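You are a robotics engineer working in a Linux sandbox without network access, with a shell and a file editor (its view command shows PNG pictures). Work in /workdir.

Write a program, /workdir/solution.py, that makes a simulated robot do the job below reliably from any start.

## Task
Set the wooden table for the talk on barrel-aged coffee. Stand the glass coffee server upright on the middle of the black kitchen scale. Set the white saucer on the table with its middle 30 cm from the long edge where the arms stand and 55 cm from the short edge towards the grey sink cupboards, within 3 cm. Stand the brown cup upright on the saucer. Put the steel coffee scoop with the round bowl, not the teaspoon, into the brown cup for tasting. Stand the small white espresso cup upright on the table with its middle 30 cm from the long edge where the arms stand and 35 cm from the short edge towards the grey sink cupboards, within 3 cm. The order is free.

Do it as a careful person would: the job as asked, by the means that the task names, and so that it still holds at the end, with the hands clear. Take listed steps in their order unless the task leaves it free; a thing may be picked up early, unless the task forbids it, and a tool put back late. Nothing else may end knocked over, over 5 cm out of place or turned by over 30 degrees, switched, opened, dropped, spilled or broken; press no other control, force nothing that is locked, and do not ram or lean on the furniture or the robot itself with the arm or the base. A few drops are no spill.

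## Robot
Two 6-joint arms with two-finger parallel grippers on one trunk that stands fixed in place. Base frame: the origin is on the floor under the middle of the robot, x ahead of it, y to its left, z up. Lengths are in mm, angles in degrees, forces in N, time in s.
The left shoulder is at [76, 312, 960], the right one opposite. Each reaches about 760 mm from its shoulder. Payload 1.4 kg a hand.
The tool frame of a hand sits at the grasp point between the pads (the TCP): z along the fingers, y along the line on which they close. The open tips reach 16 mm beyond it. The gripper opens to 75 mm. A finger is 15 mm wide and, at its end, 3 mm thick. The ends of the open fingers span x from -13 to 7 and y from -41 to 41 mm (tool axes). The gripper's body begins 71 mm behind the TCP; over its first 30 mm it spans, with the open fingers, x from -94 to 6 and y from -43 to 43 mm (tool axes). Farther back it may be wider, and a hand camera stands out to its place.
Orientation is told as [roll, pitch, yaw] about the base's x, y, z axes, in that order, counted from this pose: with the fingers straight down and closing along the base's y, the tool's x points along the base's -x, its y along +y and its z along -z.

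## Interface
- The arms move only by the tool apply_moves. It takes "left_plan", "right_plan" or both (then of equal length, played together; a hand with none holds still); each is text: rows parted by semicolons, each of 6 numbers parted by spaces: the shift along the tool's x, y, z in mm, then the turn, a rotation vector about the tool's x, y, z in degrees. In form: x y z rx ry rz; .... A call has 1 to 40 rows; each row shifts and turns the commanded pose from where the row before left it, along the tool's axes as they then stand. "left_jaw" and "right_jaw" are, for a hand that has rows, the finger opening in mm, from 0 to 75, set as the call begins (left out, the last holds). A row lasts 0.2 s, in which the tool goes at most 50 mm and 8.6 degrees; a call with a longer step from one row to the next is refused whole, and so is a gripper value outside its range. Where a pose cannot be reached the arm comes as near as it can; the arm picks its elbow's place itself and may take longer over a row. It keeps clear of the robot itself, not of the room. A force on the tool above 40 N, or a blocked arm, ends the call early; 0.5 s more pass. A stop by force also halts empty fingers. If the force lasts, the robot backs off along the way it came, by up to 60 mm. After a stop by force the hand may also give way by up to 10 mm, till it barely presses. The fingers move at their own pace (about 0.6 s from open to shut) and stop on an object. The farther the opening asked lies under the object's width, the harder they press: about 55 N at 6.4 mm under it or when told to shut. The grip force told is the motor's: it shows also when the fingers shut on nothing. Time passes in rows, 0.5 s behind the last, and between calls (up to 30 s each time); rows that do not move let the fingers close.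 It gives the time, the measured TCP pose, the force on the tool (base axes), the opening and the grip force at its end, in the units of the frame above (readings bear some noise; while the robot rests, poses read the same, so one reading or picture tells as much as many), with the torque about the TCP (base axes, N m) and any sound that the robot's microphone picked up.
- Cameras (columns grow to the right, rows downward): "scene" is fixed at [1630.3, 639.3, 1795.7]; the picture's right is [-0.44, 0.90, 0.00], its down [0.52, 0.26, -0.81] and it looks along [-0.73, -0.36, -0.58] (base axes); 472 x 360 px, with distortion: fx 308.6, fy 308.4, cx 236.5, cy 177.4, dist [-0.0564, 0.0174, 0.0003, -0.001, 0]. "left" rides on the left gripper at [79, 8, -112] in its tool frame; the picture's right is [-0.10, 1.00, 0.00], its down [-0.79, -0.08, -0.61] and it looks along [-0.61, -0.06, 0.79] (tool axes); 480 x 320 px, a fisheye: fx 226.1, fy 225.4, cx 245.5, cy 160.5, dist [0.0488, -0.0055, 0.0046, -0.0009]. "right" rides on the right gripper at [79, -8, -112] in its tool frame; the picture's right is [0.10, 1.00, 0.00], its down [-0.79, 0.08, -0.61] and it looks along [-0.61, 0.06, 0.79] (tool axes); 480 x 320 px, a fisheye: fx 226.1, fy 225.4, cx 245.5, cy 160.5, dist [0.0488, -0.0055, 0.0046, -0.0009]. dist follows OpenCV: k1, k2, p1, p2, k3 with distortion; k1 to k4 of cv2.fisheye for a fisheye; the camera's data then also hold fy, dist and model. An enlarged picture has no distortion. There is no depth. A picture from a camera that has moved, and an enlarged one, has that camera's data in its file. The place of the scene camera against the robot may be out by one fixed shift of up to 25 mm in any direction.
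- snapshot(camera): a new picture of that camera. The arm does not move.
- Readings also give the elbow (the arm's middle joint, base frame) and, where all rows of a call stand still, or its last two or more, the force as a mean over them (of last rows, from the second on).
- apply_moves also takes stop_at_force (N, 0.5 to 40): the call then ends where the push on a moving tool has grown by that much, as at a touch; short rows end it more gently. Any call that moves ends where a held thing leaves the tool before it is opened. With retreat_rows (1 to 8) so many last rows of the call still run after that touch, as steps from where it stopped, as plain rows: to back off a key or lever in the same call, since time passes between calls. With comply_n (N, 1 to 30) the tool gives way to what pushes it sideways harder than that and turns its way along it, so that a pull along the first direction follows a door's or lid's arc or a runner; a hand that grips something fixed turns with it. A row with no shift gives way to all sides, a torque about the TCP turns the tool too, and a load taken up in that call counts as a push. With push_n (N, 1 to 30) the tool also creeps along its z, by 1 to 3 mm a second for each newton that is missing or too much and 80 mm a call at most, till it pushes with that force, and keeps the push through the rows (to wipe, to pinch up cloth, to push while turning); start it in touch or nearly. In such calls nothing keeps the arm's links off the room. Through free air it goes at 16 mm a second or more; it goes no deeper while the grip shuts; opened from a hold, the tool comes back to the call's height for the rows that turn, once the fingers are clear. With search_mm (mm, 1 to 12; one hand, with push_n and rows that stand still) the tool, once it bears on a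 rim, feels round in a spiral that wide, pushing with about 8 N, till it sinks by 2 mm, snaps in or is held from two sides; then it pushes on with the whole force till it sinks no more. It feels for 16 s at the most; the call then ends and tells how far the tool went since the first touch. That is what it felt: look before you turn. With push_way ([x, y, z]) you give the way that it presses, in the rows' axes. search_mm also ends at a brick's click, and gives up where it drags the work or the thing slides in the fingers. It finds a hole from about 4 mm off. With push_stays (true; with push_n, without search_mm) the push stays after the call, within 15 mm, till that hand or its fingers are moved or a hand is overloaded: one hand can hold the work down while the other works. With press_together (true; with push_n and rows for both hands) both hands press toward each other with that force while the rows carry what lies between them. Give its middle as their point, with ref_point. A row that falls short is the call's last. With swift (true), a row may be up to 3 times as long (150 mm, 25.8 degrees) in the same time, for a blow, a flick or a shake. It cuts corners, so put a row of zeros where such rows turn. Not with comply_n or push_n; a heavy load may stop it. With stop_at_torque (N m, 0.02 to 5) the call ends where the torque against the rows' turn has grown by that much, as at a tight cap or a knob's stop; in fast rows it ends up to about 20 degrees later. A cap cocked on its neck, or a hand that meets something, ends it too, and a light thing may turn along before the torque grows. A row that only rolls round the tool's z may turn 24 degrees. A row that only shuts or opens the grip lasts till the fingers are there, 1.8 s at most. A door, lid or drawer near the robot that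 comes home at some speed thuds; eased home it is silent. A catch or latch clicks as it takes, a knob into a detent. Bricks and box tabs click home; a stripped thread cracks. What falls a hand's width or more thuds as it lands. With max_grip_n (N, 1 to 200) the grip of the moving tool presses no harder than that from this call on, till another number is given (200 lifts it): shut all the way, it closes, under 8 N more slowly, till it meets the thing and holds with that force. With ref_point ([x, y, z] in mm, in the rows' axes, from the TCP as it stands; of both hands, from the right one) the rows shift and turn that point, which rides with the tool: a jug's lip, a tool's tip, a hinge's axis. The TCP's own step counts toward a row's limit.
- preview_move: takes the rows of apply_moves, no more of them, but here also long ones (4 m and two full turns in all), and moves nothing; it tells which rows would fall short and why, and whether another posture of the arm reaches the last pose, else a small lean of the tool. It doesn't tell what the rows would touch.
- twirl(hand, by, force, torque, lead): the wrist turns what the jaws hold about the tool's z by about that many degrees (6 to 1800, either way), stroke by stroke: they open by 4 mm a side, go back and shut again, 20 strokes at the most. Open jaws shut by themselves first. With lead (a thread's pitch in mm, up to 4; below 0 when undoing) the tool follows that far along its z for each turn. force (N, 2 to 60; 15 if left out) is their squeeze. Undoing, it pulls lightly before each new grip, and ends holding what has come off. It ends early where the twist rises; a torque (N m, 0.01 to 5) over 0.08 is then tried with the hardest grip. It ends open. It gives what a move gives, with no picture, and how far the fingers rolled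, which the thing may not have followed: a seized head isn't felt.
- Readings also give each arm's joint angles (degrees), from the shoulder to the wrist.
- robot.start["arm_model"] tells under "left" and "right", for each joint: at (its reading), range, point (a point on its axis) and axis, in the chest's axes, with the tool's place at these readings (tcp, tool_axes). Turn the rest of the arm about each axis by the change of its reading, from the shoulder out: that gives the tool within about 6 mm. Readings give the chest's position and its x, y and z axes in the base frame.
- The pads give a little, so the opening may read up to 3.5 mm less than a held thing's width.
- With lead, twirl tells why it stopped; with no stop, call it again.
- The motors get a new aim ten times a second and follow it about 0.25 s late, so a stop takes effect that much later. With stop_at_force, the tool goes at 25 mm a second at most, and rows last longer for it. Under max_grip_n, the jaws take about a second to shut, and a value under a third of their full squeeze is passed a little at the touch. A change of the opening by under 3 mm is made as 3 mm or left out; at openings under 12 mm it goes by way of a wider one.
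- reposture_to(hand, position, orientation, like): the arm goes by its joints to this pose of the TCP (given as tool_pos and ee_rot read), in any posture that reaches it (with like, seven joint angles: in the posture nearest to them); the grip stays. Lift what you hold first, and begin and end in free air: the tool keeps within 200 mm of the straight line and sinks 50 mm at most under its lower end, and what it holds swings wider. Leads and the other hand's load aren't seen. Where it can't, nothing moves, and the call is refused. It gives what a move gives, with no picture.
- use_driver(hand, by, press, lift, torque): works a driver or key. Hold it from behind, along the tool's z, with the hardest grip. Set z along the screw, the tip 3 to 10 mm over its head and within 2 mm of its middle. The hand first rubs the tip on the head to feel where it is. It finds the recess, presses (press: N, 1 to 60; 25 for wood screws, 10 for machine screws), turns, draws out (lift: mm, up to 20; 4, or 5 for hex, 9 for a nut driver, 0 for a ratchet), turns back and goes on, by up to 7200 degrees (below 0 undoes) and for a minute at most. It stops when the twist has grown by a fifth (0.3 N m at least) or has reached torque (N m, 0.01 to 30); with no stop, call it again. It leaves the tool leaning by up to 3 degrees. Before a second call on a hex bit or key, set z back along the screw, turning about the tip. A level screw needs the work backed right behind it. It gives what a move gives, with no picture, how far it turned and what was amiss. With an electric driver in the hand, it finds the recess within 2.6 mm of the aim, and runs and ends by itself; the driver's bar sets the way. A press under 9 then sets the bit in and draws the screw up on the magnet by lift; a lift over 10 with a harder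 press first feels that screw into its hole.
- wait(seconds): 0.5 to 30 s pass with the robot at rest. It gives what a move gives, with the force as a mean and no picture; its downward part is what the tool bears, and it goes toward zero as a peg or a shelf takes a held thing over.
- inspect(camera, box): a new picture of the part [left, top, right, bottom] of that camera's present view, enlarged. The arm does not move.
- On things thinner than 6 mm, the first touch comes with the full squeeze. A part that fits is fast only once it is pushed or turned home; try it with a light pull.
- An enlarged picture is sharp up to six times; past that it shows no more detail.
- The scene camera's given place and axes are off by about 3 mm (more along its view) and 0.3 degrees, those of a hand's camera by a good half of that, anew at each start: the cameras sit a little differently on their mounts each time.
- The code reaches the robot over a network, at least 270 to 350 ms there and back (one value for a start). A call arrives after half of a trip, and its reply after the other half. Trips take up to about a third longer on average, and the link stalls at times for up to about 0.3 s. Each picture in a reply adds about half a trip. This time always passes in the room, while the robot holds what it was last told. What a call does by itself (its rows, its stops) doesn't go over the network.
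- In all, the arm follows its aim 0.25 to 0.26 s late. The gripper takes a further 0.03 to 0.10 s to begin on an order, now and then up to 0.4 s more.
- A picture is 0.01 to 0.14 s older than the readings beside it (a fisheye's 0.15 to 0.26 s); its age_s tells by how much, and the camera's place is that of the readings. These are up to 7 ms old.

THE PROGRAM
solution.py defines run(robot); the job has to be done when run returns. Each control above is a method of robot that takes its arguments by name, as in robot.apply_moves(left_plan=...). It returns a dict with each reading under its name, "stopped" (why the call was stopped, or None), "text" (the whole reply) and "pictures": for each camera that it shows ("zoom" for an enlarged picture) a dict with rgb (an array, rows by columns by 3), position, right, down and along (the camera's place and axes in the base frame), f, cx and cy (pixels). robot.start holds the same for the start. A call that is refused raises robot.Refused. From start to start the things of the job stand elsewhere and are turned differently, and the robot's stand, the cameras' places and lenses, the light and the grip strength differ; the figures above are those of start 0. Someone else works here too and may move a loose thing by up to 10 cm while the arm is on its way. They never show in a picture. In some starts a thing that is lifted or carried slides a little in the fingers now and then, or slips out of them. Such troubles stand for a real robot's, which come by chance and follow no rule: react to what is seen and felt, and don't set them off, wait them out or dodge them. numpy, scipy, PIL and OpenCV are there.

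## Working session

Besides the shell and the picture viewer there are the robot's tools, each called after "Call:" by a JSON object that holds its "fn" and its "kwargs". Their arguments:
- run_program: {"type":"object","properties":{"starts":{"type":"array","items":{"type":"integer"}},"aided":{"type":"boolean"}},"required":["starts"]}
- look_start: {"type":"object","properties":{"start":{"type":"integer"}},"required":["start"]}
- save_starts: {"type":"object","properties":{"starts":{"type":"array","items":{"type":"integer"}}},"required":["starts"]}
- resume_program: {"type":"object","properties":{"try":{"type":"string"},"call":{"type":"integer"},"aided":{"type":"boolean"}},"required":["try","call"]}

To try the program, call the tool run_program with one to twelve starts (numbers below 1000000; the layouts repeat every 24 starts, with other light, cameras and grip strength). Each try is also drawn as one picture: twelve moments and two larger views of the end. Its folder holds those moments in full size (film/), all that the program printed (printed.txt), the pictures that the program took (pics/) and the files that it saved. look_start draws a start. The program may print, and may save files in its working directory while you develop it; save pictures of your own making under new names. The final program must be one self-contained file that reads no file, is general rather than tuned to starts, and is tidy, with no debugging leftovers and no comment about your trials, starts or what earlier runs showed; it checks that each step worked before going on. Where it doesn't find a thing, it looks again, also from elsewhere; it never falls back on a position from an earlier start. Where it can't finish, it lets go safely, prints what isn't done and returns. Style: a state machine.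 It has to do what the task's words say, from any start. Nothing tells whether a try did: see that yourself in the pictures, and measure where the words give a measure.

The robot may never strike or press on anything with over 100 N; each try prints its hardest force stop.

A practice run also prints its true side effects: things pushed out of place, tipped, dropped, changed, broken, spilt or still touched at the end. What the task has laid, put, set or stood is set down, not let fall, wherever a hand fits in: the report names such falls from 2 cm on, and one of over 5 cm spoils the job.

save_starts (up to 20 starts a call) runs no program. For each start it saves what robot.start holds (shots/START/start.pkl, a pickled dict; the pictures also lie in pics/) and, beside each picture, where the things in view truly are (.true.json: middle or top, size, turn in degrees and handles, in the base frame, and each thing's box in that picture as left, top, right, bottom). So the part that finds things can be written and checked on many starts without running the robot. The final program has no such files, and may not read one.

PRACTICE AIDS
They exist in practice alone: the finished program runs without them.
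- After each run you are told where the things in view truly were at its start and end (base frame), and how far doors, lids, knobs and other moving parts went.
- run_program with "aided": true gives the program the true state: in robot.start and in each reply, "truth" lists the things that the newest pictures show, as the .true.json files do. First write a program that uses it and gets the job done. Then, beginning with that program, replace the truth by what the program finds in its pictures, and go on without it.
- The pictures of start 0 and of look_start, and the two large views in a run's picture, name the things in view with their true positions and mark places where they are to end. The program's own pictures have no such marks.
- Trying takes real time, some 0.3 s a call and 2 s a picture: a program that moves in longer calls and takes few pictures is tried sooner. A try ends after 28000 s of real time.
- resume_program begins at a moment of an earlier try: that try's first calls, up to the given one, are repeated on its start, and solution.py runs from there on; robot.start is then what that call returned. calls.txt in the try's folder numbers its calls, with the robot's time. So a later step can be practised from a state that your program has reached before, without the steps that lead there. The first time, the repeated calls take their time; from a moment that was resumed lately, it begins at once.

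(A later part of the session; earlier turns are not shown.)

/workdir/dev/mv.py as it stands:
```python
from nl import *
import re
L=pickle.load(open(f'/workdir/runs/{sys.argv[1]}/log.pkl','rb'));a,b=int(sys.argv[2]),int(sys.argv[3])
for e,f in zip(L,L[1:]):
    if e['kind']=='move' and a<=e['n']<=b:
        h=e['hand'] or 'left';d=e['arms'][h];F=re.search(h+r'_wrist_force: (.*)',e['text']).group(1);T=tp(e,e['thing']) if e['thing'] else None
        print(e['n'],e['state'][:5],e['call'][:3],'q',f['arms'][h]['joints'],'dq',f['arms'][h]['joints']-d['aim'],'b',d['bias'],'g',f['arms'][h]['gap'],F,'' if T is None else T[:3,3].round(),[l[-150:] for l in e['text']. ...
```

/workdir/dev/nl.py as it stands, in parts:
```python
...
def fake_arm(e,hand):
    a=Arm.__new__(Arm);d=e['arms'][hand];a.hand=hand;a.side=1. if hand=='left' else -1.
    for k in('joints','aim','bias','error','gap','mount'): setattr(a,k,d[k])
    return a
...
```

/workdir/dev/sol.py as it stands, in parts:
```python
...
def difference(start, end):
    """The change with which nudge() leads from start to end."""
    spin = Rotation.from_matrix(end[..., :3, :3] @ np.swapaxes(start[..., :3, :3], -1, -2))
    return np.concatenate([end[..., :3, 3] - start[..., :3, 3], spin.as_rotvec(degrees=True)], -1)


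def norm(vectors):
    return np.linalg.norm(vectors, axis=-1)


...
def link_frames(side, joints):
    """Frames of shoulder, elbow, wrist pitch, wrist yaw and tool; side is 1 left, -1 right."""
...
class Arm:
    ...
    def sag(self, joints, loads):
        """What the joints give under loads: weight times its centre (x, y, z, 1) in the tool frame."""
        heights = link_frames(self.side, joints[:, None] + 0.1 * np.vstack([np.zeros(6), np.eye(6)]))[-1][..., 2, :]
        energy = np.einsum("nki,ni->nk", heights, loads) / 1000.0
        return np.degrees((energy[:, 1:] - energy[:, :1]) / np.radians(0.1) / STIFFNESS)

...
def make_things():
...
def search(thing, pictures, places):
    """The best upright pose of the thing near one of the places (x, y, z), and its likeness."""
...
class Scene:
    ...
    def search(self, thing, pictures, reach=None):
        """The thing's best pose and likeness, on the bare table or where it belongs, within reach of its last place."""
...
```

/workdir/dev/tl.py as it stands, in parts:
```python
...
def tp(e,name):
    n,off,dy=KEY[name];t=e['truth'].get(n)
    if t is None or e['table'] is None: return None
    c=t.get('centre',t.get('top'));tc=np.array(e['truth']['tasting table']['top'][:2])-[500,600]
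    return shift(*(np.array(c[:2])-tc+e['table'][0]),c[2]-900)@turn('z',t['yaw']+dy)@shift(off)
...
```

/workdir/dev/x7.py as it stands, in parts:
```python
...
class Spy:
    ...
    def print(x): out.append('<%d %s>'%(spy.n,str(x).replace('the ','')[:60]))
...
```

```bash
cd /workdir/dev; cat > t40.py <<'E'
from nl import *
import glob,os
W={t.name:t for t in make_things()}
rows=[]
for run in sorted(glob.glob('/workdir/runs/01[345]_start*')):
    try: L=pickle.load(open(run+'/log.pkl','rb'))
    except Exception: continue
    for p,e,f in zip(L,L[1:],L[2:]):
        if e['kind']!='move' or e['call']!='apply_moves' or e['thing']!='server' or not e['holding']: continue
        if e['state'] not in('lift','watch','carry','set_down') or e['plan']['grip']<7: continue
        h=e['hand'];a=fake_arm(e,h)
        load=6.3*(np.linalg.inv(e['plan']['hold'])@[0,0,.4*117,1])
        cmd=a.aim+a.bias+a.sag(a.aim[None],load[None])[0]
        for tag,q in(('before',a.joints),('after',f['arms'][h]['joints'])):
            d=difference(link_frames(a.side,q)[-1],link_frames(a.side,cmd)[-1])
            if e['stopped'] and tag=='before' or not e['stopped'] and tag=='after':
                rows.append((os.path.basename(run),e['n'],e['state'],bool(e['stopped']),cmd-q,norm(d[:3]),norm(d[3:]),(e['stopped'] or '')[:50]))
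np.set_printoptions(precision=1,suppress=True)
for r in rows:
    if r[3]: print(r[0],r[1],r[2],r[4],'%.0f %.1f'%r[5:7],r[7])
ok=[r for r in rows if not r[3] and r[2]!='set_down']
print(len(ok))
for r in sorted(ok,key=lambda r:-r[5])[:15]: print(r[0],r[1],r[2],r[4],'%.0f %.1f'%r[5:7])
print(np.quantile([r[5] for r in ok],[.1,.5,.9,.99]),np.quantile([r[6] for r in ok],[.1,.5,.9,.99]),np.quantile([abs(r[4]).max() for r in ok],[.1,.5,.9,.99]))
E
python3 t40.py
```

```text
013_start27 210 carry [  0.3  -2.5  -2.5 -11.7  -1.1   2.5] 86 18.2 stopped in row 6 (left hand): the arm was blocked;
013_start27 212 carry [  0.3  -2.6  -2.9 -11.8  -1.2   2.1] 91 18.6 stopped in row 8 (left hand): the arm was blocked;
013_start27 214 carry [  0.3  -2.9  -2.2 -12.4  -1.5   2.2] 90 18.8 stopped in row 9 (left hand): the arm was blocked;
013_start27 441 lift [-0.  -1.6 -2.2 -9.4 -0.4  2.1] 71 14.0 stopped in row 4 (left hand): the arm was blocked;
013_start27 443 carry [ 2.6 -3.  -6.5 -3.4 -7.3  5.4] 97 16.2 stopped in row 8 (left hand): the arm was blocked;
013_start27 445 carry [ 0.3 -3.  -3.  -9.7 -0.9  2.2] 90 16.7 stopped in row 8 (left hand): the arm was blocked;
013_start27 447 carry [  0.1  -3.1  -2.3 -11.8  -0.6   2.1] 93 18.2 stopped in row 8 (left hand): the arm was blocked;
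013_start27 449 carry [  0.1  -3.1  -2.2 -11.8  -0.5   2. ] 92 18.0 stopped in row 8 (left hand): the arm was blocked;
013_start27 592 carry [-0.  -4.  -1.8 -8.5 -0.5  1.5] 82 15.1 stopped in row 7 (left hand): the arm was blocked;
013_start27 688 carry [  0.   -9.2  13.5 -28.8   3.5  -1.9] 73 23.4 stopped in row 6 (left hand): the arm was blocked;
013_start27 692 carry [ 0.  -3.7 -2.  -7.9 -1.2  1.9] 76 14.9 stopped in row 7 (left hand): the arm was blocked;
013_start28 115 carry [ 26.5  55.2 -84.7  57.1 -18.1  42.5] 288 11.5 stopped in row 7 (left hand): the held thing left 
013_start31 279 carry [-0.3 -3.9 -2.  -7.1  2.2  1.4] 87 13.1 stopped in row 6 (left hand): the arm was blocked;
013_start31 332 carry [ 0.1 -4.2 -0.9 -9.5  1.1  0.9] 90 14.7 stopped in row 7 (left hand): the arm was blocked;
013_start31 334 carry [ 0.1 -4.1 -1.3 -8.9  0.8  1.4] 90 14.4 stopped in row 7 (left hand): the arm was blocked;
013_start31 336 carry [ 0.1 -4.  -1.1 -9.2  1.   1.3] 88 14.4 stopped in row 7 (left hand): the arm was blocked;
013_start31 338 carry [ 0.1 -3.8 -2.  -8.1  1.   1.3] 90 14.0 stopped in row 7 (left hand): the arm was blocked;
013_start31 386 carry [ 0.2 -4.6 -0.1 -8.4  0.9  1.4] 83 13.0 stopped in row 6 (left hand): the arm was blocked;
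013_start31 390 carry [ 0.  -3.8 -1.9 -7.   1.4  1.7] 84 12.7 stopped in row 6 (left hand): the arm was blocked;
013_start33 219 carry [ 37.1  16.7 -30.4 -20.3 -28.5  32.6] 327 12.1 stopped in row 19 (left hand): the arm was blocked
013_start33 282 carry [-0.4 -1.2 -0.3 -9.8  2.5  1.9] 52 11.1 stopped in row 1 (left hand): the arm was blocked;
013_start33 288 carry [ 0.2 -2.4 -2.3 -9.3  2.1  3.1] 76 13.6 stopped in row 6 (left hand): the arm was blocked;
013_start33 391 carry [-0.1 -2.2 -1.8 -7.4  2.7  2.5] 61 10.9 stopped in row 5 (left hand): the arm was blocked;
013_start33 440 carry [ -4.   -1.1   2.6 -20.   18.   -4.4] 72 24.0 stopped in row 8 (left hand): the arm was blocked;
013_start33 442 carry [ -0.2  -1.9  -2.1 -10.8   3.4   2.8] 77 14.7 stopped in row 7 (left hand): the arm was blocked;
013_start33 444 carry [  0.   -2.4  -1.8 -10.3   3.1   3.3] 76 14.4 stopped in row 7 (left hand): the arm was blocked;
013_start33 446 carry [  0.1  -2.8  -1.6 -10.3   3.4   3.3] 78 14.6 stopped in row 7 (left hand): the arm was blocked;
013_start33 491 lift [-0.1 -1.  -1.7 -9.2  0.7  2.7] 60 12.4 stopped in row 3 (left hand): the arm was blocked;
013_start33 493 carry [-3.  -2.4 -4.  -8.2 11.5 -0.7] 87 16.9 stopped in row 8 (left hand): the arm was blocked;
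013_start33 497 carry [ -0.3  -2.1  -2.7 -11.    2.    3.6] 85 16.0 stopped in row 5 (left hand): the arm was blocked;
013_start33 499 carry [ -0.1  -2.4  -2.7 -10.9   1.9   3.8] 86 16.2 stopped in row 8 (left hand): the arm was blocked;
013_start33 505 set_down [-0.  -1.3 -1.5 -7.8  1.5  2.7] 56 10.9 stopped in row 3 (left hand): the arm was blocked;
015_start26 191 set_down [  0.1  -1.7   2.7 -14.6  -1.   -1.7] 53 13.8 stopped in row 7 (left hand): the arm was blocked;
015_start31 202 set_down [ 0.3 -5.6 -0.4 -7.  -0.1  1.5] 94 13.4 stopped in row 1 (left hand): the arm was blocked;
015_start31 449 lift [-0.6 -2.3 -4.  -6.6  2.1  1.2] 86 13.1 stopped in row 1 (left hand): the arm was blocked;
015_start31 452 lift [ -0.2  -3.1  -1.2 -10.8   1.6   1.9] 88 15.2 stopped in row 5 (left hand): the arm was blocked;
015_start31 509 watch [ 0.1 -2.8 -2.7 -8.1  0.7  2.4] 86 14.0 stopped in row 1 (left hand): the arm was blocked;
015_start31 512 lift [  0.1  -3.   -1.5 -10.3   0.9   2.7] 87 15.3 stopped in row 4 (left hand): the arm was blocked;
015_start31 571 watch [ 0.1 -2.8 -2.6 -8.4 -0.5  1.2] 82 14.3 stopped in row 1 (left hand): the arm was blocked;
015_start31 575 lift [ 0.2 -3.2 -2.5 -9.5  0.2  2.5] 89 16.1 stopped in row 1 (left hand): the arm was blocked;
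015_start31 637 watch [-0.3 -2.3 -2.1 -8.2  0.4  1.9] 73 13.5 stopped in row 1 (left hand): the arm was blocked;
015_start31 708 watch [ 0.3 -2.  -3.  -7.8  0.4  2. ] 75 13.6 stopped in row 1 (left hand): the arm was blocked;
015_start31 715 watch [-0.4 -4.3 -2.7 -7.6 -1.2  3. ] 94 16.3 stopped in row 1 (left hand): the arm was blocked;
015_start31 770 lift [ 1.2 -3.7 -4.  -3.2 -3.9  4. ] 86 11.3 stopped in row 6 (left hand): the arm was blocked;
614
015_start31 776 watch [-0.  -3.7 -2.7 -6.7  0.5  0.8] 89 13.0
015_start40 330 carry [ 0.5 -3.9 -1.7 -8.3 -0.1  2.6] 89 14.3
015_start31 713 watch [ 0.2 -4.1 -1.4 -8.8 -0.2  2.2] 89 15.2
015_start31 642 watch [-0.  -3.7 -2.6 -7.3  0.2  2. ] 88 14.5
015_start40 332 watch [ 0.4 -3.6 -2.2 -7.9  0.3  2.7] 88 14.1
015_start40 327 carry [ 0.2 -4.  -1.6 -8.   0.6  2.4] 87 13.8
015_start31 714 carry [-0.1 -3.9 -2.2 -8.  -0.9  2.6] 87 15.5
015_start40 233 watch [-0.1 -3.9 -2.  -7.4  1.4  2.6] 87 13.2
015_start40 232 lift [ 0.  -3.7 -2.1 -7.3  1.2  2.5] 86 13.0
015_start31 775 watch [-0.1 -3.5 -2.8 -6.3  0.4  1. ] 86 12.5
015_start31 704 watch [-0.1 -3.5 -2.9 -7.7 -0.3  1.7] 86 15.0
015_start40 329 watch [ 0.2 -3.9 -1.4 -8.2  0.6  2.3] 86 13.7
015_start40 227 carry [ 0.1 -3.7 -2.  -7.5  1.1  2.5] 86 13.1
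015_start40 230 lift [ 0.1 -3.7 -2.  -7.5  1.1  2.5] 86 13.1
015_start40 231 lift [ 0.1 -3.7 -2.  -7.5  1.1  2.5] 86 13.1
[38.9 61.7 78.7 87.2] [ 7.3 11.8 14.1 15.2] [4.5 6.9 8.8 9.5]
```

```bash
cd /workdir/dev; python3 mv.py 015_start31 630 645 | cut -c1-250; python3 mv.py 015_start31 700 716 | cut -c1-250; python3 mv.py 015_start40 322 336 | cut -c1-250
```

```text
630 lift app q [-15.5  41.5 -27.4  18.1 -37.3   8.8] dq [-0.   1.1 -0.4  0.2  0.1 -0.1] b [-0.3 -0.2 -1.1  1.2  0.5 -0.6] g 11.0 [7.4, -2.4, -7.4] [680.  84.  84.] []
633 watch app q [-15.5  41.1 -27.4  18.3 -37.    8.8] dq [-0.   0.7 -0.4  0.4  0.4 -0.1] b [-0.2 -1.1 -0.8  1.   0.4 -0.5] g 11.0 [2.2, -0.2, -8.3] [679.  85.  88.] []
634 carry app q [-17.3  50.8 -45.8  20.5 -22.7  -0.3] dq [-0.  -2.2  1.4 -0.3  0.1  0.2] b [-0.2 -1.1 -0.8  1.   0.4 -0.5] g 11.0 [-18.1, 6.2, -12.3] [727.  96. 108.] []
636 watch app q [-17.2  53.2 -48.2  21.5 -22.8  -0.6] dq [ 0.1  0.2 -1.   0.7 -0.  -0.1] b [-0.2  0.7 -2.   1.2  0.4 -0.6] g 11.0 [-7.4, 1.7, -8.7] [731.  95.  94.] []
637 watch app q [-17.2  53.5 -47.9  23.9 -23.   -0.8] dq [ 0.1  0.5 -0.7  3.1 -0.2 -0.3] b [-0.3  0.5 -1.2  0.7  0.4 -0.5] g 11.2 [-1.1, 0.1, -1.2] [722.  97.  83.] ['stopped in row 1 (left hand): the arm was blocked; the commanded pose is now the me
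638 watch rep q [-17.3  53.5 -48.   24.1 -23.   -0.6] dq [-0.1  0.  -0.1  0.2  0.   0.2] b [0. 0. 0. 0. 0. 0.] g 11.2 [-6.5, 1.7, -3.2] [722.  97.  83.] []
639 lift app q [-17.3  53.4 -48.2  24.  -22.8  -0.4] dq [-0.1 -0.1 -0.3  0.1  0.2  0.4] b [0. 0. 0. 0. 0. 0.] g 11.0 [-11.5, 3.6, -9.1] [721.  97.  83.] []
640 lift app q [-17.3  53.5 -46.5  20.1 -22.8  -0.3] dq [-0.   0.5  0.7 -0.7 -0.   0.2] b [0. 0. 0. 0. 0. 0.] g 11.0 [12.6, -3.4, -3.2] [728.  95.  82.] []
641 lift app q [-17.3  53.4 -47.2  20.6 -22.8  -0.4] dq [-0.   0.4  0.  -0.2 -0.   0.1] b [ 0.  -0.4 -0.6  0.6  0.  -0.1] g 11.0 [17.3, -4.3, -2.0] [729.  95.  86.] []
642 watch app q [-17.2  53.4 -47.2  20.6 -22.9  -0.4] dq [ 0.1  0.4  0.  -0.2 -0.1  0.1] b [ 0.1 -0.8 -0.6  0.7  0.  -0.2] g 11.0 [10.8, -3.3, -4.8] [729.  95.  86.] []
643 carry app q [-16.3  43.4 -31.   18.  -33.    5.9] dq [-0.4  0.7 -0.5  0.5  0.8 -0.4] b [ 0.1 -0.8 -0.6  0.7  0.  -0.2] g 11.0 [6.6, -1.6, -4.5] [690.  85.  89.] []
644 watch app q [-15.9  43.2 -31.   18.  -33.7   6.3] dq [ 0.   0.5 -0.5  0.5  0.1  0. ] b [ 0.3 -1.3 -0.2  0.3 -0.6  0.1] g 11.0 [10.8, -3.9, -4.3] [690.  86.  92.] []
645 carry app q [-15.4  40.6 -26.9  17.7 -37.6   8.4] dq [ 0.1  0.2  0.1 -0.2 -0.2 -0.5] b [ 0.3 -1.3 -0.2  0.3 -0.6  0.1] g 11.0 [6.0, -1.7, -6.6] [677.  84.  93.] []
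700 lift app q [-17.8  39.6 -23.2  11.5 -28.7   3. ] dq [ 0.   0.7  0.5 -1.3  0.   0.1] b [-0.2  0.5 -0.5 -0.5  0.3 -0.4] g 11.0 [-14.3, 5.1, -9.9] [682.  85.  87.] []
701 lift app q [-18.   39.5 -23.2  12.1 -28.5   3. ] dq [-0.2  0.6  0.5 -0.7  0.2  0.1] b [-0.2 -0.1 -0.8  0.5  0.3 -0.5] g 11.0 [-3.5, 1.6, -8.8] [680.  84.  85.] []
704 watch app q [-17.8  39.5 -23.9  13.4 -28.6   3. ] dq [ 0.   0.6 -0.2  0.6  0.1  0.1] b [-0.1 -0.6 -1.2  1.1  0.1 -0.5] g 11.0 [2.4, -1.5, -8.7] [678.  84.  87.] []
705 carry app q [-17.6  51.7 -46.9  20.6 -22.9  -0.6] dq [-0.3 -1.4  0.6 -0.3 -0.1 -0.1] b [-0.1 -0.6 -1.2  1.1  0.1 -0.5] g 11.0 [-19.5, 4.9, -11.7] [725.  88. 104.] []
707 watch app q [-17.4  53.1 -47.8  21.4 -22.9  -0.6] dq [-0.1  0.  -0.3  0.5 -0.1 -0.1] b [ 0.1  0.5 -1.7  1.3  0.2 -0.4] g 11.0 [-16.4, 4.4, -10.9] [727.  91.  91.] []
708 watch app q [-17.4  53.6 -48.1  23.5 -22.8  -0.8] dq [-0.1  0.5 -0.6  2.6  0.  -0.3] b [ 0.2  0.5 -1.4  0.9  0.3 -0.4] g 11.0 [-0.3, -0.6, -0.2] [722.  95.  83.] ['stopped in row 1 (left hand): the arm was blocked; the commanded pose is now the m
709 watch rep q [-17.4  53.6 -47.9  23.4 -22.8  -0.6] dq [ 0.   0.   0.2 -0.1  0.   0.2] b [0. 0. 0. 0. 0. 0.] g 11.0 [0.5, -0.2, 0.1] [722.  95.  83.] []
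710 lift app q [-17.4  53.7 -48.4  23.2 -22.8  -0.4] dq [ 0.   0.1 -0.3 -0.3  0.   0.4] b [0. 0. 0. 0. 0. 0.] g 11.0 [-8.3, 2.5, -7.8] [723.  94.  83.] []
711 lift app q [-17.4  53.7 -47.6  21.1 -22.7  -0.4] dq [-0.1  0.6 -0.1  0.2  0.1  0.1] b [0. 0. 0. 0. 0. 0.] g 11.0 [7.9, -2.8, -2.9] [727.  93.  84.] []
712 lift app q [-17.4  53.7 -47.6  21.1 -22.7  -0.5] dq [-0.1  0.6 -0.1  0.2  0.1  0. ] b [ 0.1 -0.5  0.1 -0.2 -0.1 -0.1] g 11.0 [-3.8, 0.9, -8.8] [727.  93.  84.] []
713 watch app q [-17.3  53.7 -47.8  21.2 -22.8  -0.5] dq [-0.   0.6 -0.3  0.3  0.   0. ] b [ 0.2 -1.   0.2 -0.3 -0.2 -0.1] g 11.0 [-5.1, 1.9, -7.8] [727.  94.  85.] []
714 carry app q [-17.4  42.4 -27.9  13.7 -26.8   1.6] dq [ 0.3  0.6  0.5 -0.5  0.5 -0.4] b [ 0.2 -1.   0.2 -0.3 -0.2 -0.1] g 11.0 [9.1, -2.6, -4.6] [692.  93.  84.] []
715 watch app q [-17.5  42.5 -27.9  14.9 -27.2   1.9] dq [ 0.2  0.7  0.5  0.7  0.1 -0.1] b [-0.1 -1.4 -0.2  0.1 -0.5  0.3] g 11.0 [-0.4, 1.2, -0.6] [689.  92.  83.] ['stopped in row 1 (left hand): the arm was blocked; the commanded pose is now the me
716 watch rep q [-17.5  42.6 -27.8  14.8 -27.1   2.1] dq [ 0.   0.1  0.1 -0.1  0.1  0.2] b [0. 0. 0. 0. 0. 0.] g 11.0 [-3.3, 0.4, -0.6] [689.  92.  83.] []
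322 watch app q [-35.6  41.3 -21.7   4.9  20.4 -18.9] dq [-0.2  0.2  0.3 -0.2  0.2 -0.3] b [ 0.   0.3 -1.3  0.9 -0.2 -0. ] g 11.3 [-7.1, 3.7, -7.5] [626.  34.  89.] []
323 carry app q [-27.8  40.2 -19.1   3.5  11.1 -14.8] dq [-0.3  1.6 -1.1  0.9  0.3 -0.3] b [ 0.   0.3 -1.3  0.9 -0.2 -0. ] g 11.3 [7.5, -4.2, -4.9] [658.  90.  81.] []
326 watch app q [-27.6  38.9 -18.3   3.   10.5 -14.3] dq [-0.1  0.3 -0.3  0.4 -0.3  0.2] b [ 0.2 -1.  -0.4  0.2 -0.4  0.2] g 11.3 [2.7, -1.0, -8.8] [658.  92.  91.] []
327 carry app q [-19.   35.9 -13.    0.3   0.8 -10.3] dq [ 0.1  0.7 -0.7  0.4 -0.   0.1] b [ 0.2 -1.  -0.4  0.2 -0.4  0.2] g 11.3 [7.8, -2.3, -6.2] [676. 160.  90.] []
329 watch app q [-19.1  35.3 -12.7   0.2   0.8 -10.3] dq [-0.   0.1 -0.4  0.3 -0.   0.1] b [ 0.2 -1.6  0.1 -0.1 -0.4  0.1] g 11.3 [13.1, -5.4, -4.6] [675. 160.  93.] []
330 carry app q [-16.1  34.4 -10.9  -0.4  -2.5  -9. ] dq [-0.3  0.1 -0.   0.2  0.5 -0.1] b [ 0.2 -1.6  0.1 -0.1 -0.4  0.1] g 11.3 [8.5, -2.0, -5.6] [678. 184.  92.] []
332 watch app q [-15.7  34.  -10.4  -1.   -3.3  -9. ] dq [ 0.1 -0.3  0.5 -0.4 -0.3 -0.1] b [ 0.5 -1.7  0.1 -0.3 -0.8  0.2] g 11.3 [7.0, -1.8, -5.3] [679. 185.  94.] []
333 set_d app q [-15.6  34.   -6.5  -6.1  -3.4  -9. ] dq [ 0.2 -1.7  0.2  0.1 -0.4 -0.1] b [ 0.5 -1.7  0.1 -0.3 -0.8  0.2] g 11.3 [1.4, -1.1, -3.6] [678. 186.  82.] []
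334 set_d app q [-15.6  34.2  -5.9  -5.8  -3.8  -8.4] dq [ 0.2 -1.5  0.8  0.4 -0.8  0.5] b [ 0.5 -1.7  0.1 -0.3 -0.8  0.2] g 11.3 [0.6, -0.2, 1.1] [677. 186.  78.] []
336 let_g app q [-15.7  34.2  -5.9  -5.5  -3.8  -8.1] dq [ 0.1 -1.5  0.8  0.7 -0.8  0.8] b [ 0.5 -1.7  0.1 -0.3 -0.8  0.2] g 26.5 [-1.5, 0.1, -0.6] [677. 185.  78.] []
```

```bash
cd /workdir/dev; cat > t41.py <<'E'
from nl import *
import glob,os,re
np.set_printoptions(precision=1,suppress=True,linewidth=250)
for run in sys.argv[1:]:
    L=pickle.load(open('/workdir/runs/'+run+'/log.pkl','rb'));prev=None;F=None;clock=0
    for e,f in zip(L,L[1:]):
        if e['kind']!='move': continue
        if e['thing']=='server' and e['holding'] and e['call']=='apply_moves' and e['state'] in('lift','watch','carry','set_down') and e['plan']['grip']>=7:
            h=e['hand'];a=fake_arm(e,h)
            load=6.3*(np.linalg.inv(e['plan']['hold'])@[0,0,.4*117,1])
            cmd=a.aim+a.bias+a.sag(a.aim[None],load[None])[0]
            C=link_frames(a.side,cmd)[-1]
            d0=difference(link_frames(a.side,a.joints)[-1],C);d1=difference(link_frames(a.side,f['arms'][h]['joints'])[-1],C)
            t=e['truth']['coffee server']
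            print(e['n'],e['state'][:4],'B' if e['stopped'] else ' ','dt %.1f'%(e['clock']-clock),'step',(difference(prev,C)[:3] if prev is not None else ''),'lag0 %.0f %.1f lag1 %.0f %.1f'%(norm(d0[:3]),norm(d0[3:]),norm(d1[:3]),norm(d1[3:])),F,'z%.0f'%(t['centre'][2]-900),{k:v for k,v in t.items() if 'tilt' in k})
            prev=C
        else: prev=None
        clock=e['clock']
        if e['hand']: F=re.search(e['hand']+r'_wrist_force: (.*)',e['text']).group(1)
E
python3 t41.py 015_start31 | cut -c1-200
```

```text
109 lift   dt 1.8 step  lag0 67 13.3 lag1 57 11.2 [-4.9, 4.0, 0.1] z63 {'tilt': 4}
110 lift   dt 1.9 step [-0.2  6.8 19.1] lag0 74 11.4 lag1 71 11.9 [-5.3, 5.5, -3.8] z64 {'tilt': 5}
111 lift   dt 1.1 step [-7.1  4.3  3.6] lag0 73 11.0 lag1 72 11.8 [-1.3, 1.7, -7.7] z65 {'tilt': 6}
114 watc   dt 2.5 step [-4.1  2.   2.6] lag0 74 11.4 lag1 72 12.1 [-0.8, 0.3, -8.4] z66 {'tilt': 7}
115 carr   dt 2.6 step [59.3 28.4 11.3] lag0 108 12.6 lag1 74 13.9 [2.7, -2.4, -7.3] z71 {'tilt': 13}
116 lift   dt 1.1 step [0. 0. 0.] lag0 74 13.9 lag1 74 13.9 [-5.2, 3.1, -6.4] z71 {'tilt': 14}
117 lift   dt 1.2 step [ 0. -0. -0.] lag0 74 13.9 lag1 74 13.9 [-6.3, 3.8, -8.3] z71 {'tilt': 14}
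118 lift   dt 1.2 step [ 4.9 -4.7  0.1] lag0 76 15.4 lag1 76 14.3 [-6.2, 4.4, -7.9] z71 {'tilt': 13}
119 watc   dt 1.1 step [ 1.1 -1.6  0.8] lag0 77 15.0 lag1 77 14.7 [-5.5, 2.8, -5.6] z71 {'tilt': 13}
120 carr   dt 2.5 step [-59.9 -28.9 -10.8] lag0 87 15.5 lag1 68 11.7 [-6.6, 4.4, -7.8] z68 {'tilt': 10}
121 watc   dt 1.2 step [-8.9  1.6 -4.1] lag0 64 10.1 lag1 63 10.6 [5.5, -4.9, -3.7] z69 {'tilt': 11}
122 watc   dt 1.1 step [-2.9  0.9 -4.6] lag0 58 9.3 lag1 58 9.6 [4.2, -3.0, -7.4] z69 {'tilt': 11}
123 set_   dt 2.2 step [  1.4  -1.3 -25.2] lag0 34 9.5 lag1 39 7.4 [4.9, -4.0, -5.5] z67 {'tilt': 9}
124 set_   dt 4.0 step [0. 0. 0.] lag0 39 7.4 lag1 42 7.8 [2.8, -1.5, -1.4] z67 {'tilt': 8}
175 lift   dt 1.7 step  lag0 41 10.7 lag1 37 9.6 [-3.4, 1.6, 0.8] z61 {'tilt': 2}
176 lift   dt 1.9 step [ 2.   1.8 20.7] lag0 57 9.6 lag1 51 12.0 [4.6, -0.7, -3.1] z63 {'tilt': 4}
177 lift   dt 1.2 step [0.6 3.8 5.5] lag0 56 11.7 lag1 51 12.6 [-6.9, 4.5, -8.0] z69 {'tilt': 5}
180 watc   dt 2.6 step [0.6 1.3 1.6] lag0 53 13.1 lag1 54 12.9 [-11.1, 5.5, -8.5] z67 {'tilt': 4}
181 carr   dt 2.9 step [72.  21.8  9.8] lag0 103 20.1 lag1 63 13.6 [4.3, -2.7, -5.2] z70 {'tilt': 4}
184 watc   dt 2.6 step [ 0.5 -0.4  1.3] lag0 64 13.8 lag1 62 13.5 [-3.7, 2.2, -8.1] z72 {'tilt': 4}
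185 carr   dt 2.9 step [63.6 33.3 30.4] lag0 122 21.2 lag1 70 13.6 [-8.4, 4.3, -7.0] z95 {'tilt': 3}
188 carr   dt 4.5 step [53.9 48.8  6.6] lag0 111 21.4 lag1 76 14.3 [-4.9, 2.5, -6.9] z95 {'tilt': 4}
191 watc   dt 2.9 step [ 1.1 -0.4 -1.4] lag0 74 14.4 lag1 74 14.1 [6.1, -2.8, -3.2] z97 {'tilt': 4}
192 carr   dt 3.0 step [47.  62.7  3.2] lag0 116 21.5 lag1 78 13.8 [-9.7, 3.2, -8.1] z95 {'tilt': 4}
194 watc   dt 2.0 step [-1.2 -1.1 -0.4] lag0 77 13.7 lag1 76 13.6 [-10.8, 3.6, -7.1] z95 {'tilt': 4}
195 watc   dt 1.1 step [-0.5  0.3 -1.3] lag0 75 13.4 lag1 76 13.4 [9.4, -2.3, -2.0] z94 {'tilt': 4}
196 set_   dt 2.4 step [  2.1  -0.7 -27.9] lag0 49 13.4 lag1 63 10.9 [10.6, -4.1, -1.4] z80 {'tilt': 3}
197 set_   dt 4.0 step [0. 0. 0.] lag0 63 10.9 lag1 69 11.3 [11.5, -3.5, -2.3] z79 {'tilt': 2}
199 set_   dt 2.3 step [0. 0. 0.] lag0 69 11.3 lag1 65 10.6 [-0.5, -0.2, -0.2] z80 {'tilt': 2}
200 set_   dt 1.8 step [-2.   0.7 26.9] lag0 91 10.6 lag1 85 13.5 [8.6, -3.6, -3.2] z85 {'tilt': 4}
201 set_   dt 1.6 step [-7.5  3.7 -0.9] lag0 83 13.4 lag1 86 13.5 [-5.6, 2.2, -8.0] z81 {'tilt': 4}
202 set_ B dt 1.7 step [-4.7  1.7  8.2] lag0 94 13.4 lag1 97 15.1 [10.7, -3.7, -3.6] z82 {'tilt': 4}
447 lift   dt 1.7 step  lag0 68 11.2 lag1 65 10.6 [-5.0, 1.7, -0.7] z80 {'tilt': 2}
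448 lift   dt 2.0 step [ 3.6 -2.2 24.9] lag0 90 10.6 lag1 80 12.7 [-10.4, 3.4, -7.1] z85 {'tilt': 4}
449 lift B dt 1.8 step [-1.2 -1.5  6.3] lag0 86 13.1 lag1 94 15.6 [-6.7, 2.9, -8.5] z82 {'tilt': 4}
451 lift   dt 1.7 step  lag0 75 12.5 lag1 70 11.9 [5.0, -2.3, 1.2] z82 {'tilt': 4}
452 lift B dt 2.4 step [ 2.1 -0.6 17.7] lag0 88 15.2 lag1 93 15.6 [7.6, -3.7, -3.9] z81 {'tilt': 4}
454 set_   dt 2.3 step  lag0 47 15.6 lag1 52 9.1 [-6.2, 2.4, -2.0] z79 {'tilt': 2}
455 set_   dt 1.1 step [0. 0. 0.] lag0 52 9.1 lag1 52 9.1 [5.0, -3.2, 4.7] z79 {'tilt': 2}
505 lift   dt 1.7 step  lag0 68 12.3 lag1 63 11.2 [-8.7, 2.8, -0.2] z78 {'tilt': 1}
506 lift   dt 1.9 step [-1.1  1.5 26.2] lag0 88 11.3 lag1 79 12.8 [1.8, -0.9, -2.2] z84 {'tilt': 7}
507 lift   dt 1.1 step [-1.   0.3  9.1] lag0 88 13.5 lag1 82 13.4 [-10.0, 3.7, -7.6] z88 {'tilt': 7}
509 watc B dt 2.6 step [-0.3  0.5  4.3] lag0 86 14.0 lag1 93 15.9 [-4.7, 1.3, -7.6] z84 {'tilt': 7}
511 lift   dt 1.8 step  lag0 75 12.9 lag1 72 12.4 [0.7, -0.1, 1.1] z84 {'tilt': 7}
512 lift B dt 2.2 step [ 2.8  1.4 14.5] lag0 87 15.3 lag1 90 15.6 [-7.0, 2.0, -8.8] z84 {'tilt': 7}
514 set_   dt 2.3 step  lag0 46 15.7 lag1 54 9.2 [-2.6, 0.8, -0.9] z78 {'tilt': 0}
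515 set_   dt 1.1 step [0. 0. 0.] lag0 54 9.2 lag1 54 9.2 [4.6, -1.9, 2.5] z78 {'tilt': 0}
566 lift   dt 1.8 step  lag0 65 12.1 lag1 62 11.4 [-5.0, 1.7, 0.1] z78 {'tilt': 1}
567 lift   dt 2.1 step [ 3.2  1.1 29.3] lag0 91 11.4 lag1 73 13.0 [5.8, -1.4, -2.0] z93 {'tilt': 3}
568 lift   dt 1.2 step [-0.5  1.2  4.7] lag0 77 13.2 lag1 77 13.7 [-0.4, 0.3, -6.9] z93 {'tilt': 4}
571 watc B dt 3.1 step [-0.8 -0.4  5. ] lag0 82 14.3 lag1 95 17.6 [-14.8, 3.8, -10.5] z82 {'tilt': 5}
573 lift   dt 1.7 step  lag0 69 13.0 lag1 65 12.2 [-7.7, 1.8, -2.0] z82 {'tilt': 5}
574 lift   dt 1.9 step [ 6.1 -0.2 21.6] lag0 88 16.8 lag1 81 15.0 [-10.3, 4.1, -6.8] z87 {'tilt': 5}
575 lift B dt 1.7 step [0.9 1.1 7.8] lag0 89 16.1 lag1 98 18.1 [8.2, -2.3, -3.9] z82 {'tilt': 5}
577 set_   dt 2.5 step  lag0 40 16.9 lag1 48 10.0 [0.8, -0.5, -0.3] z78 {'tilt': 0}
578 set_   dt 1.1 step [0. 0. 0.] lag0 48 10.0 lag1 48 10.0 [4.8, -2.6, 3.9] z78 {'tilt': 0}
628 lift   dt 1.8 step  lag0 51 10.6 lag1 48 9.9 [1.6, 0.1, 0.7] z80 {'tilt': 2}
629 lift   dt 2.1 step [ 6.7 -7.4 33. ] lag0 83 11.2 lag1 73 13.3 [-15.0, 3.2, -7.4] z83 {'tilt': 5}
630 lift   dt 1.0 step [-3.3  0.7  9.5] lag0 81 13.3 lag1 79 14.3 [-2.4, 1.0, -9.0] z84 {'tilt': 6}
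633 watc   dt 2.7 step [-1.9  0.6  7.5] lag0 86 15.1 lag1 83 15.0 [7.4, -2.4, -7.4] z88 {'tilt': 6}
634 carr   dt 2.9 step [60.2 -4.3  7.8] lag0 116 20.6 lag1 74 13.2 [2.2, -0.2, -8.3] z108 {'tilt': 5}
636 watc   dt 2.0 step [  4.1  -1.2 -11.5] lag0 64 12.3 lag1 74 13.4 [-18.1, 6.2, -12.3] z94 {'tilt': 6}
637 watc B dt 1.6 step [-0.1 -0.4 -1.8] lag0 73 13.5 lag1 87 16.6 [-7.4, 1.7, -8.7] z83 {'tilt': 6}
639 lift   dt 1.7 step  lag0 70 13.1 lag1 67 12.6 [-6.5, 1.7, -3.2] z83 {'tilt': 6}
640 lift   dt 2.0 step [ 4.7 -1.2 14. ] lag0 82 16.2 lag1 82 14.1 [-11.5, 3.6, -9.1] z82 {'tilt': 5}
641 lift   dt 1.3 step [-1.3  0.7  7.7] lag0 90 14.5 lag1 85 14.3 [12.6, -3.4, -3.2] z86 {'tilt': 5}
642 watc   dt 1.1 step [-0.9  0.7  3.8] lag0 88 14.5 lag1 88 14.5 [17.3, -4.3, -2.0] z86 {'tilt': 5}
643 carr   dt 2.6 step [-45.6   2.8  -4.7] lag0 89 18.9 lag1 82 15.1 [10.8, -3.3, -4.8] z89 {'tilt': 5}
644 watc   dt 1.1 step [-0.8  2.2  4.4] lag0 86 15.9 lag1 84 15.5 [6.6, -1.6, -4.5] z92 {'tilt': 5}
645 carr   dt 1.7 step [-14.9   1.3  -2.9] lag0 80 16.3 lag1 80 15.4 [10.8, -3.9, -4.3] z93 {'tilt': 5}
646 watc   dt 1.1 step [-0.1 -0.   1.9] lag0 82 15.9 lag1 81 15.3 [6.0, -1.7, -6.6] z94 {'tilt': 5}
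647 watc   dt 1.1 step [-0.7 -1.2  1.1] lag0 82 15.4 lag1 81 15.2 [1.5, -1.3, -8.0] z94 {'tilt': 5}
648 set_   dt 2.3 step [  3.6  -1.  -31.9] lag0 51 15.2 lag1 67 13.4 [5.2, -1.7, -7.5] z81 {'tilt': 4}
649 set_   dt 3.9 step [0. 0. 0.] lag0 67 13.4 lag1 71 13.5 [5.3, -0.5, -2.5] z80 {'tilt': 2}
699 lift   dt 1.7 step  lag0 57 11.0 lag1 54 10.3 [-4.2, 0.2, -1.0] z81 {'tilt': 3}
700 lift   dt 2.3 step [ 7.2 -8.2 32.3] lag0 87 12.1 lag1 75 13.7 [0.5, 0.4, -4.7] z87 {'tilt': 6}
701 lift   dt 1.1 step [-2.6  0.4  5.3] lag0 80 13.6 lag1 81 14.1 [-14.3, 5.1, -9.9] z85 {'tilt': 7}
704 watc   dt 2.9 step [-1.2  1.3  6.2] lag0 87 14.4 lag1 86 15.0 [-3.5, 1.6, -8.8] z87 {'tilt': 7}
705 carr   dt 2.4 step [53.8  4.2  3. ] lag0 111 16.4 lag1 73 13.0 [2.4, -1.5, -8.7] z104 {'tilt': 6}
707 watc   dt 1.9 step [  3.6   2.2 -10.1] lag0 65 12.2 lag1 75 13.5 [-19.5, 4.9, -11.7] z91 {'tilt': 7}
708 watc B dt 1.7 step [ 1.   1.  -0.5] lag0 75 13.6 lag1 85 16.0 [-16.4, 4.4, -10.9] z83 {'tilt': 6}
710 lift   dt 1.7 step  lag0 72 13.2 lag1 68 12.5 [0.5, -0.2, 0.1] z83 {'tilt': 6}
711 lift   dt 1.7 step [ 4.1  0.3 11.8] lag0 81 15.5 lag1 79 14.2 [-8.3, 2.5, -7.8] z84 {'tilt': 5}
712 lift   dt 1.1 step [-0.6  1.   5.4] lag0 85 14.7 lag1 85 14.8 [7.9, -2.8, -2.9] z84 {'tilt': 5}
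713 watc   dt 1.1 step [-0.6  1.   5.4] lag0 90 15.3 lag1 89 15.2 [-3.8, 0.9, -8.8] z85 {'tilt': 5}
714 carr   dt 2.1 step [-41.1  -3.1  -2. ] lag0 90 16.4 lag1 87 15.5 [-5.1, 1.9, -7.8] z84 {'tilt': 6}
715 watc B dt 1.8 step [-2.8 -2.6  7. ] lag0 94 16.3 lag1 99 17.3 [9.1, -2.6, -4.6] z83 {'tilt': 6}
717 set_   dt 2.4 step  lag0 37 15.5 lag1 43 8.7 [-3.3, 0.4, -0.6] z79 {'tilt': 2}
718 set_   dt 1.2 step [0. 0. 0.] lag0 43 8.7 lag1 43 8.7 [5.2, -1.3, 4.8] z79 {'tilt': 2}
769 lift   dt 1.8 step  lag0 66 11.3 lag1 60 10.1 [-1.2, -0.8, 1.7] z79 {'tilt': 2}
770 lift B dt 2.8 step [-3.7  3.4 27.6] lag0 86 11.3 lag1 84 12.0 [-4.6, 2.2, -4.4] z81 {'tilt': 4}
772 lift   dt 1.7 step  lag0 75 12.4 lag1 71 11.4 [-0.8, -0.2, -0.3] z82 {'tilt': 5}
773 lift   dt 1.9 step [-8.4 -1.8 18.4] lag0 88 11.4 lag1 81 11.4 [-5.2, 2.7, -7.0] z84 {'tilt': 7}
774 lift   dt 1.2 step [-5.4 -1.5  5.7] lag0 86 10.7 lag1 84 12.2 [5.6, -4.1, -5.1] z86 {'tilt': 9}
775 watc   dt 1.1 step [-1.2 -1.9  4.3] lag0 89 12.6 lag1 86 12.5 [7.6, -2.3, -7.5] z86 {'tilt': 10}
776 watc   dt 1.1 step [0.6 1.  2.1] lag0 88 12.8 lag1 89 13.0 [6.8, -3.3, -5.7] z86 {'tilt': 10}
777 set_   dt 2.3 step [  2.9  -1.4 -28. ] lag0 62 13.0 lag1 65 10.3 [-6.1, 4.3, -9.9] z84 {'tilt': 7}
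778 set_   dt 4.0 step [0. 0. 0.] lag0 65 10.3 lag1 68 10.3 [10.9, -4.6, -2.8] z84 {'tilt': 7}
828 lift   dt 1.7 step  lag0 61 13.0 lag1 58 11.9 [-6.9, 2.7, -0.3] z78 {'tilt': 0}
829 lift   dt 2.0 step [-0.4  4.9 26.6] lag0 84 12.0 lag1 69 13.8 [-14.8, 3.8, -5.7] z88 {'tilt': 7}
830 lift   dt 1.1 step [-0.7  0.2  6.5] lag0 75 14.5 lag1 70 14.0 [-9.2, 1.9, -8.4] z94 {'tilt': 6}
832 watc   dt 2.0 step [-0.1  0.1  2. ] lag0 72 14.4 lag1 71 14.3 [-8.1, 1.7, -8.4] z94 {'tilt': 6}
833 carr   dt 3.9 step [48.4 -4.9 12. ] lag0 103 27.6 lag1 78 13.6 [-0.4, -0.6, -5.7] z98 {'tilt': 6}
835 watc   dt 2.0 step [ 0.6 -0.7 -1.7] lag0 77 13.7 lag1 76 13.3 [-18.7, 7.5, -10.6] z97 {'tilt': 6}
836 watc   dt 1.2 step [-0.3  0.3 -2.3] lag0 74 13.0 lag1 78 13.5 [11.1, -3.1, -3.0] z94 {'tilt': 6}
837 set_   dt 2.2 step [  2.3  -0.8 -27.9] lag0 51 13.5 lag1 64 11.3 [9.7, -2.3, -3.4] z81 {'tilt': 4}
838 set_   dt 3.9 step [0. 0. 0.] lag0 64 11.3 lag1 68 11.2 [2.5, -0.4, -3.6] z81 {'tilt': 3}
840 set_   dt 2.3 step [0. 0. 0.] lag0 68 11.2 lag1 65 10.6 [2.5, -0.2, -1.8] z81 {'tilt': 3}
841 set_   dt 2.0 step [-2.2  0.8 26.9] lag0 92 10.6 lag1 80 13.6 [-5.7, 2.3, -7.1] z92 {'tilt': 6}
842 set_   dt 1.6 step [-13.3  10.3  -1.7] lag0 77 13.5 lag1 84 13.5 [-16.5, 6.0, -10.5] z83 {'tilt': 6}
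843 set_   dt 1.1 step [-3.1  4.2  7.7] lag0 92 13.7 lag1 92 14.3 [15.9, -5.4, -3.2] z84 {'tilt': 7}
844 set_   dt 2.4 step [  2.4  -0.8 -27. ] lag0 65 14.3 lag1 70 11.8 [17.9, -6.1, -4.5] z82 {'tilt': 4}
845 set_   dt 3.9 step [0. 0. 0.] lag0 70 11.8 lag1 74 11.7 [5.9, -2.7, -3.7] z81 {'tilt': 4}
```

```bash
cd /workdir/dev; cat > t42.py <<'E'
from nl import *
np.set_printoptions(precision=0,suppress=True,linewidth=250)
name=sys.argv[1]
for run in sys.argv[2:]:
    L=pickle.load(open('/workdir/runs/'+run+'/log.pkl','rb'));out=None
    for p,e in zip(L,L[1:]):
        if e['thing']!=name: continue
        if e['state']=='set_down' and p['state']!='set_down':
            G=e['plan']['goal'];h=e['hand'];side=1 if h=='left' else -1
            r=(G@e['plan']['hold'])[:2,3]-[60,300*side];R=norm(r);r=r/R;B=np.array([r,[-r[1],r[0]]])
            out='%s %d g%d R%.0f z%.0f before%s'%(run[4:],e['n'],e['plan']['grip'],R,G[2,3],B@(tp(p,name)[:2,3]-G[:2,3]));k=0
        if out and e['state']=='set_down' and e['kind']=='pic': out+=' touch%s'%(B@(tp(e,name)[:2,3]-G[:2,3]))
        if out and e['state']=='survey': print(out,'final',B@(tp(e,name)[:2,3]-G[:2,3]));out=None
        if out and e['state']=='park': print(out,'final',B@(tp(e,name)[:2,3]-G[:2,3]));out=None
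E
python3 t42.py server $(cd ../runs; ls -d 015*); python3 t42.py "brown cup" $(cd ../runs; ls -d 015*)
```

```text
(no output)
```

```bash
cd /workdir/dev; python3 t42.py saucer $(cd ../runs; ls -d 015*); python3 t42.py "espresso cup" $(cd ../runs; ls -d 015*); for r in ../runs/015*; do echo $r; cat $r/printed.txt | cut -c1-440; done
```

```text
../runs/015_start26
LOOK[4, 4] esp/r3 ser/l10 <106 server has slipped in fingers> LOOK[8, 7] ser/l7 <192 set_down: stopped in row 7 (left hand): arm was blocked; com> LOOK[12, 11] sau/l0 bro/l134 ser/l11 <343 grasp: server is not in fingers> LOOK[16, 15] ser/l9 sco*/l5 sco/l2 cpu 137
../runs/015_start27
LOOK[4, 4] esp/r21 ser*/l6 ser/l19 sau/l87 bro/l155 sco/l3 cpu 62
../runs/015_start28
LOOK[4, 4] esp/r8 ser/l19 sau/l93 bro/r76 sco/l1 cpu 59
../runs/015_start29
LOOK[4, 4] esp/r147 ser/l9 sau/l2 bro/l137 sco/l3 cpu 49
../runs/015_start30
LOOK[4, 4] esp/r171 ser/l11 <116 scale has been moved> LOOK[8, 8] ser/l11 sau/l89 bro/l161 sco/l1 LOOK[10, 10] cpu 102
../runs/015_start31
LOOK[3, 4] esp/r107 ser/l15 <115 server has slipped in fingers> LOOK[7, 8] ser/l19 <203 set_down: stopped in row 1 (left hand): arm was blocked; com> sau/r4 bro/r11 sco*/l7 sco/r10 <358 scoop is not before hand> LOOK[11, 10] sco*/l1 ser/l17 <450 lift: stopped in row 1 (left hand): arm was blocked; command> <453 lift: stopped in row 5 (left hand): arm was blocked; command> LOOK[13, 12] ser/l19 <510 watch: stopped in r cpu 211
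../runs/015_start38
LOOK[4, 4] esp/r136 ser/l9 sau*/l89 sau/r5 bro/r11 sco/l2 <301 scoop is not before hand> LOOK[6, 7] sco/l2 cpu 71
../runs/015_start39
LOOK[4, 4] esp/r146 ser/l11 sau/l94 <148 watch: saucer is not in fingers> LOOK[8, 8] sau/l92 bro/l165 sco/l8 LOOK[11, 12] cpu 84
../runs/015_start40
LOOK[3, 4] esp/r57 ser*/r19 ser/l19 <162 scoop has been moved> LOOK[7, 8] ser/l19 <229 scale has been moved> LOOK[10, 10] ser/l19 <272 scale has been moved> LOOK[13, 12] ser/l19 sau/l94 <368 scale has been moved> <368 server has been moved> LOOK[17, 16] sau/l93 bro/r94 <469 scale has been moved> LOOK[19, 18] bro/r94 <525 brown cup has slipped in fingers> LOOK[21, 20] bro/r94 <593 scale has been moved> <593 server has cpu 229
../runs/015_start41
LOOK[4, 4] esp/r3 sau/l9 bro/l44 ser/l13 sco/l3 cpu 72
../runs/015_start42
LOOK[4, 4] esp/r9 ser*/l5 <123 carry: stopped in row 8 (left hand): held thing left tool; c> LOOK[8, 7] ser*/l6 ser/l11 sau/l90 bro/l170 sco*/l5 sco/l3 LOOK[12, 11] cpu 112
../runs/015_start43
LOOK[4, 4] esp/r2 ser/l19 sau/l88 bro/r117 sco/l2 cpu 66
```

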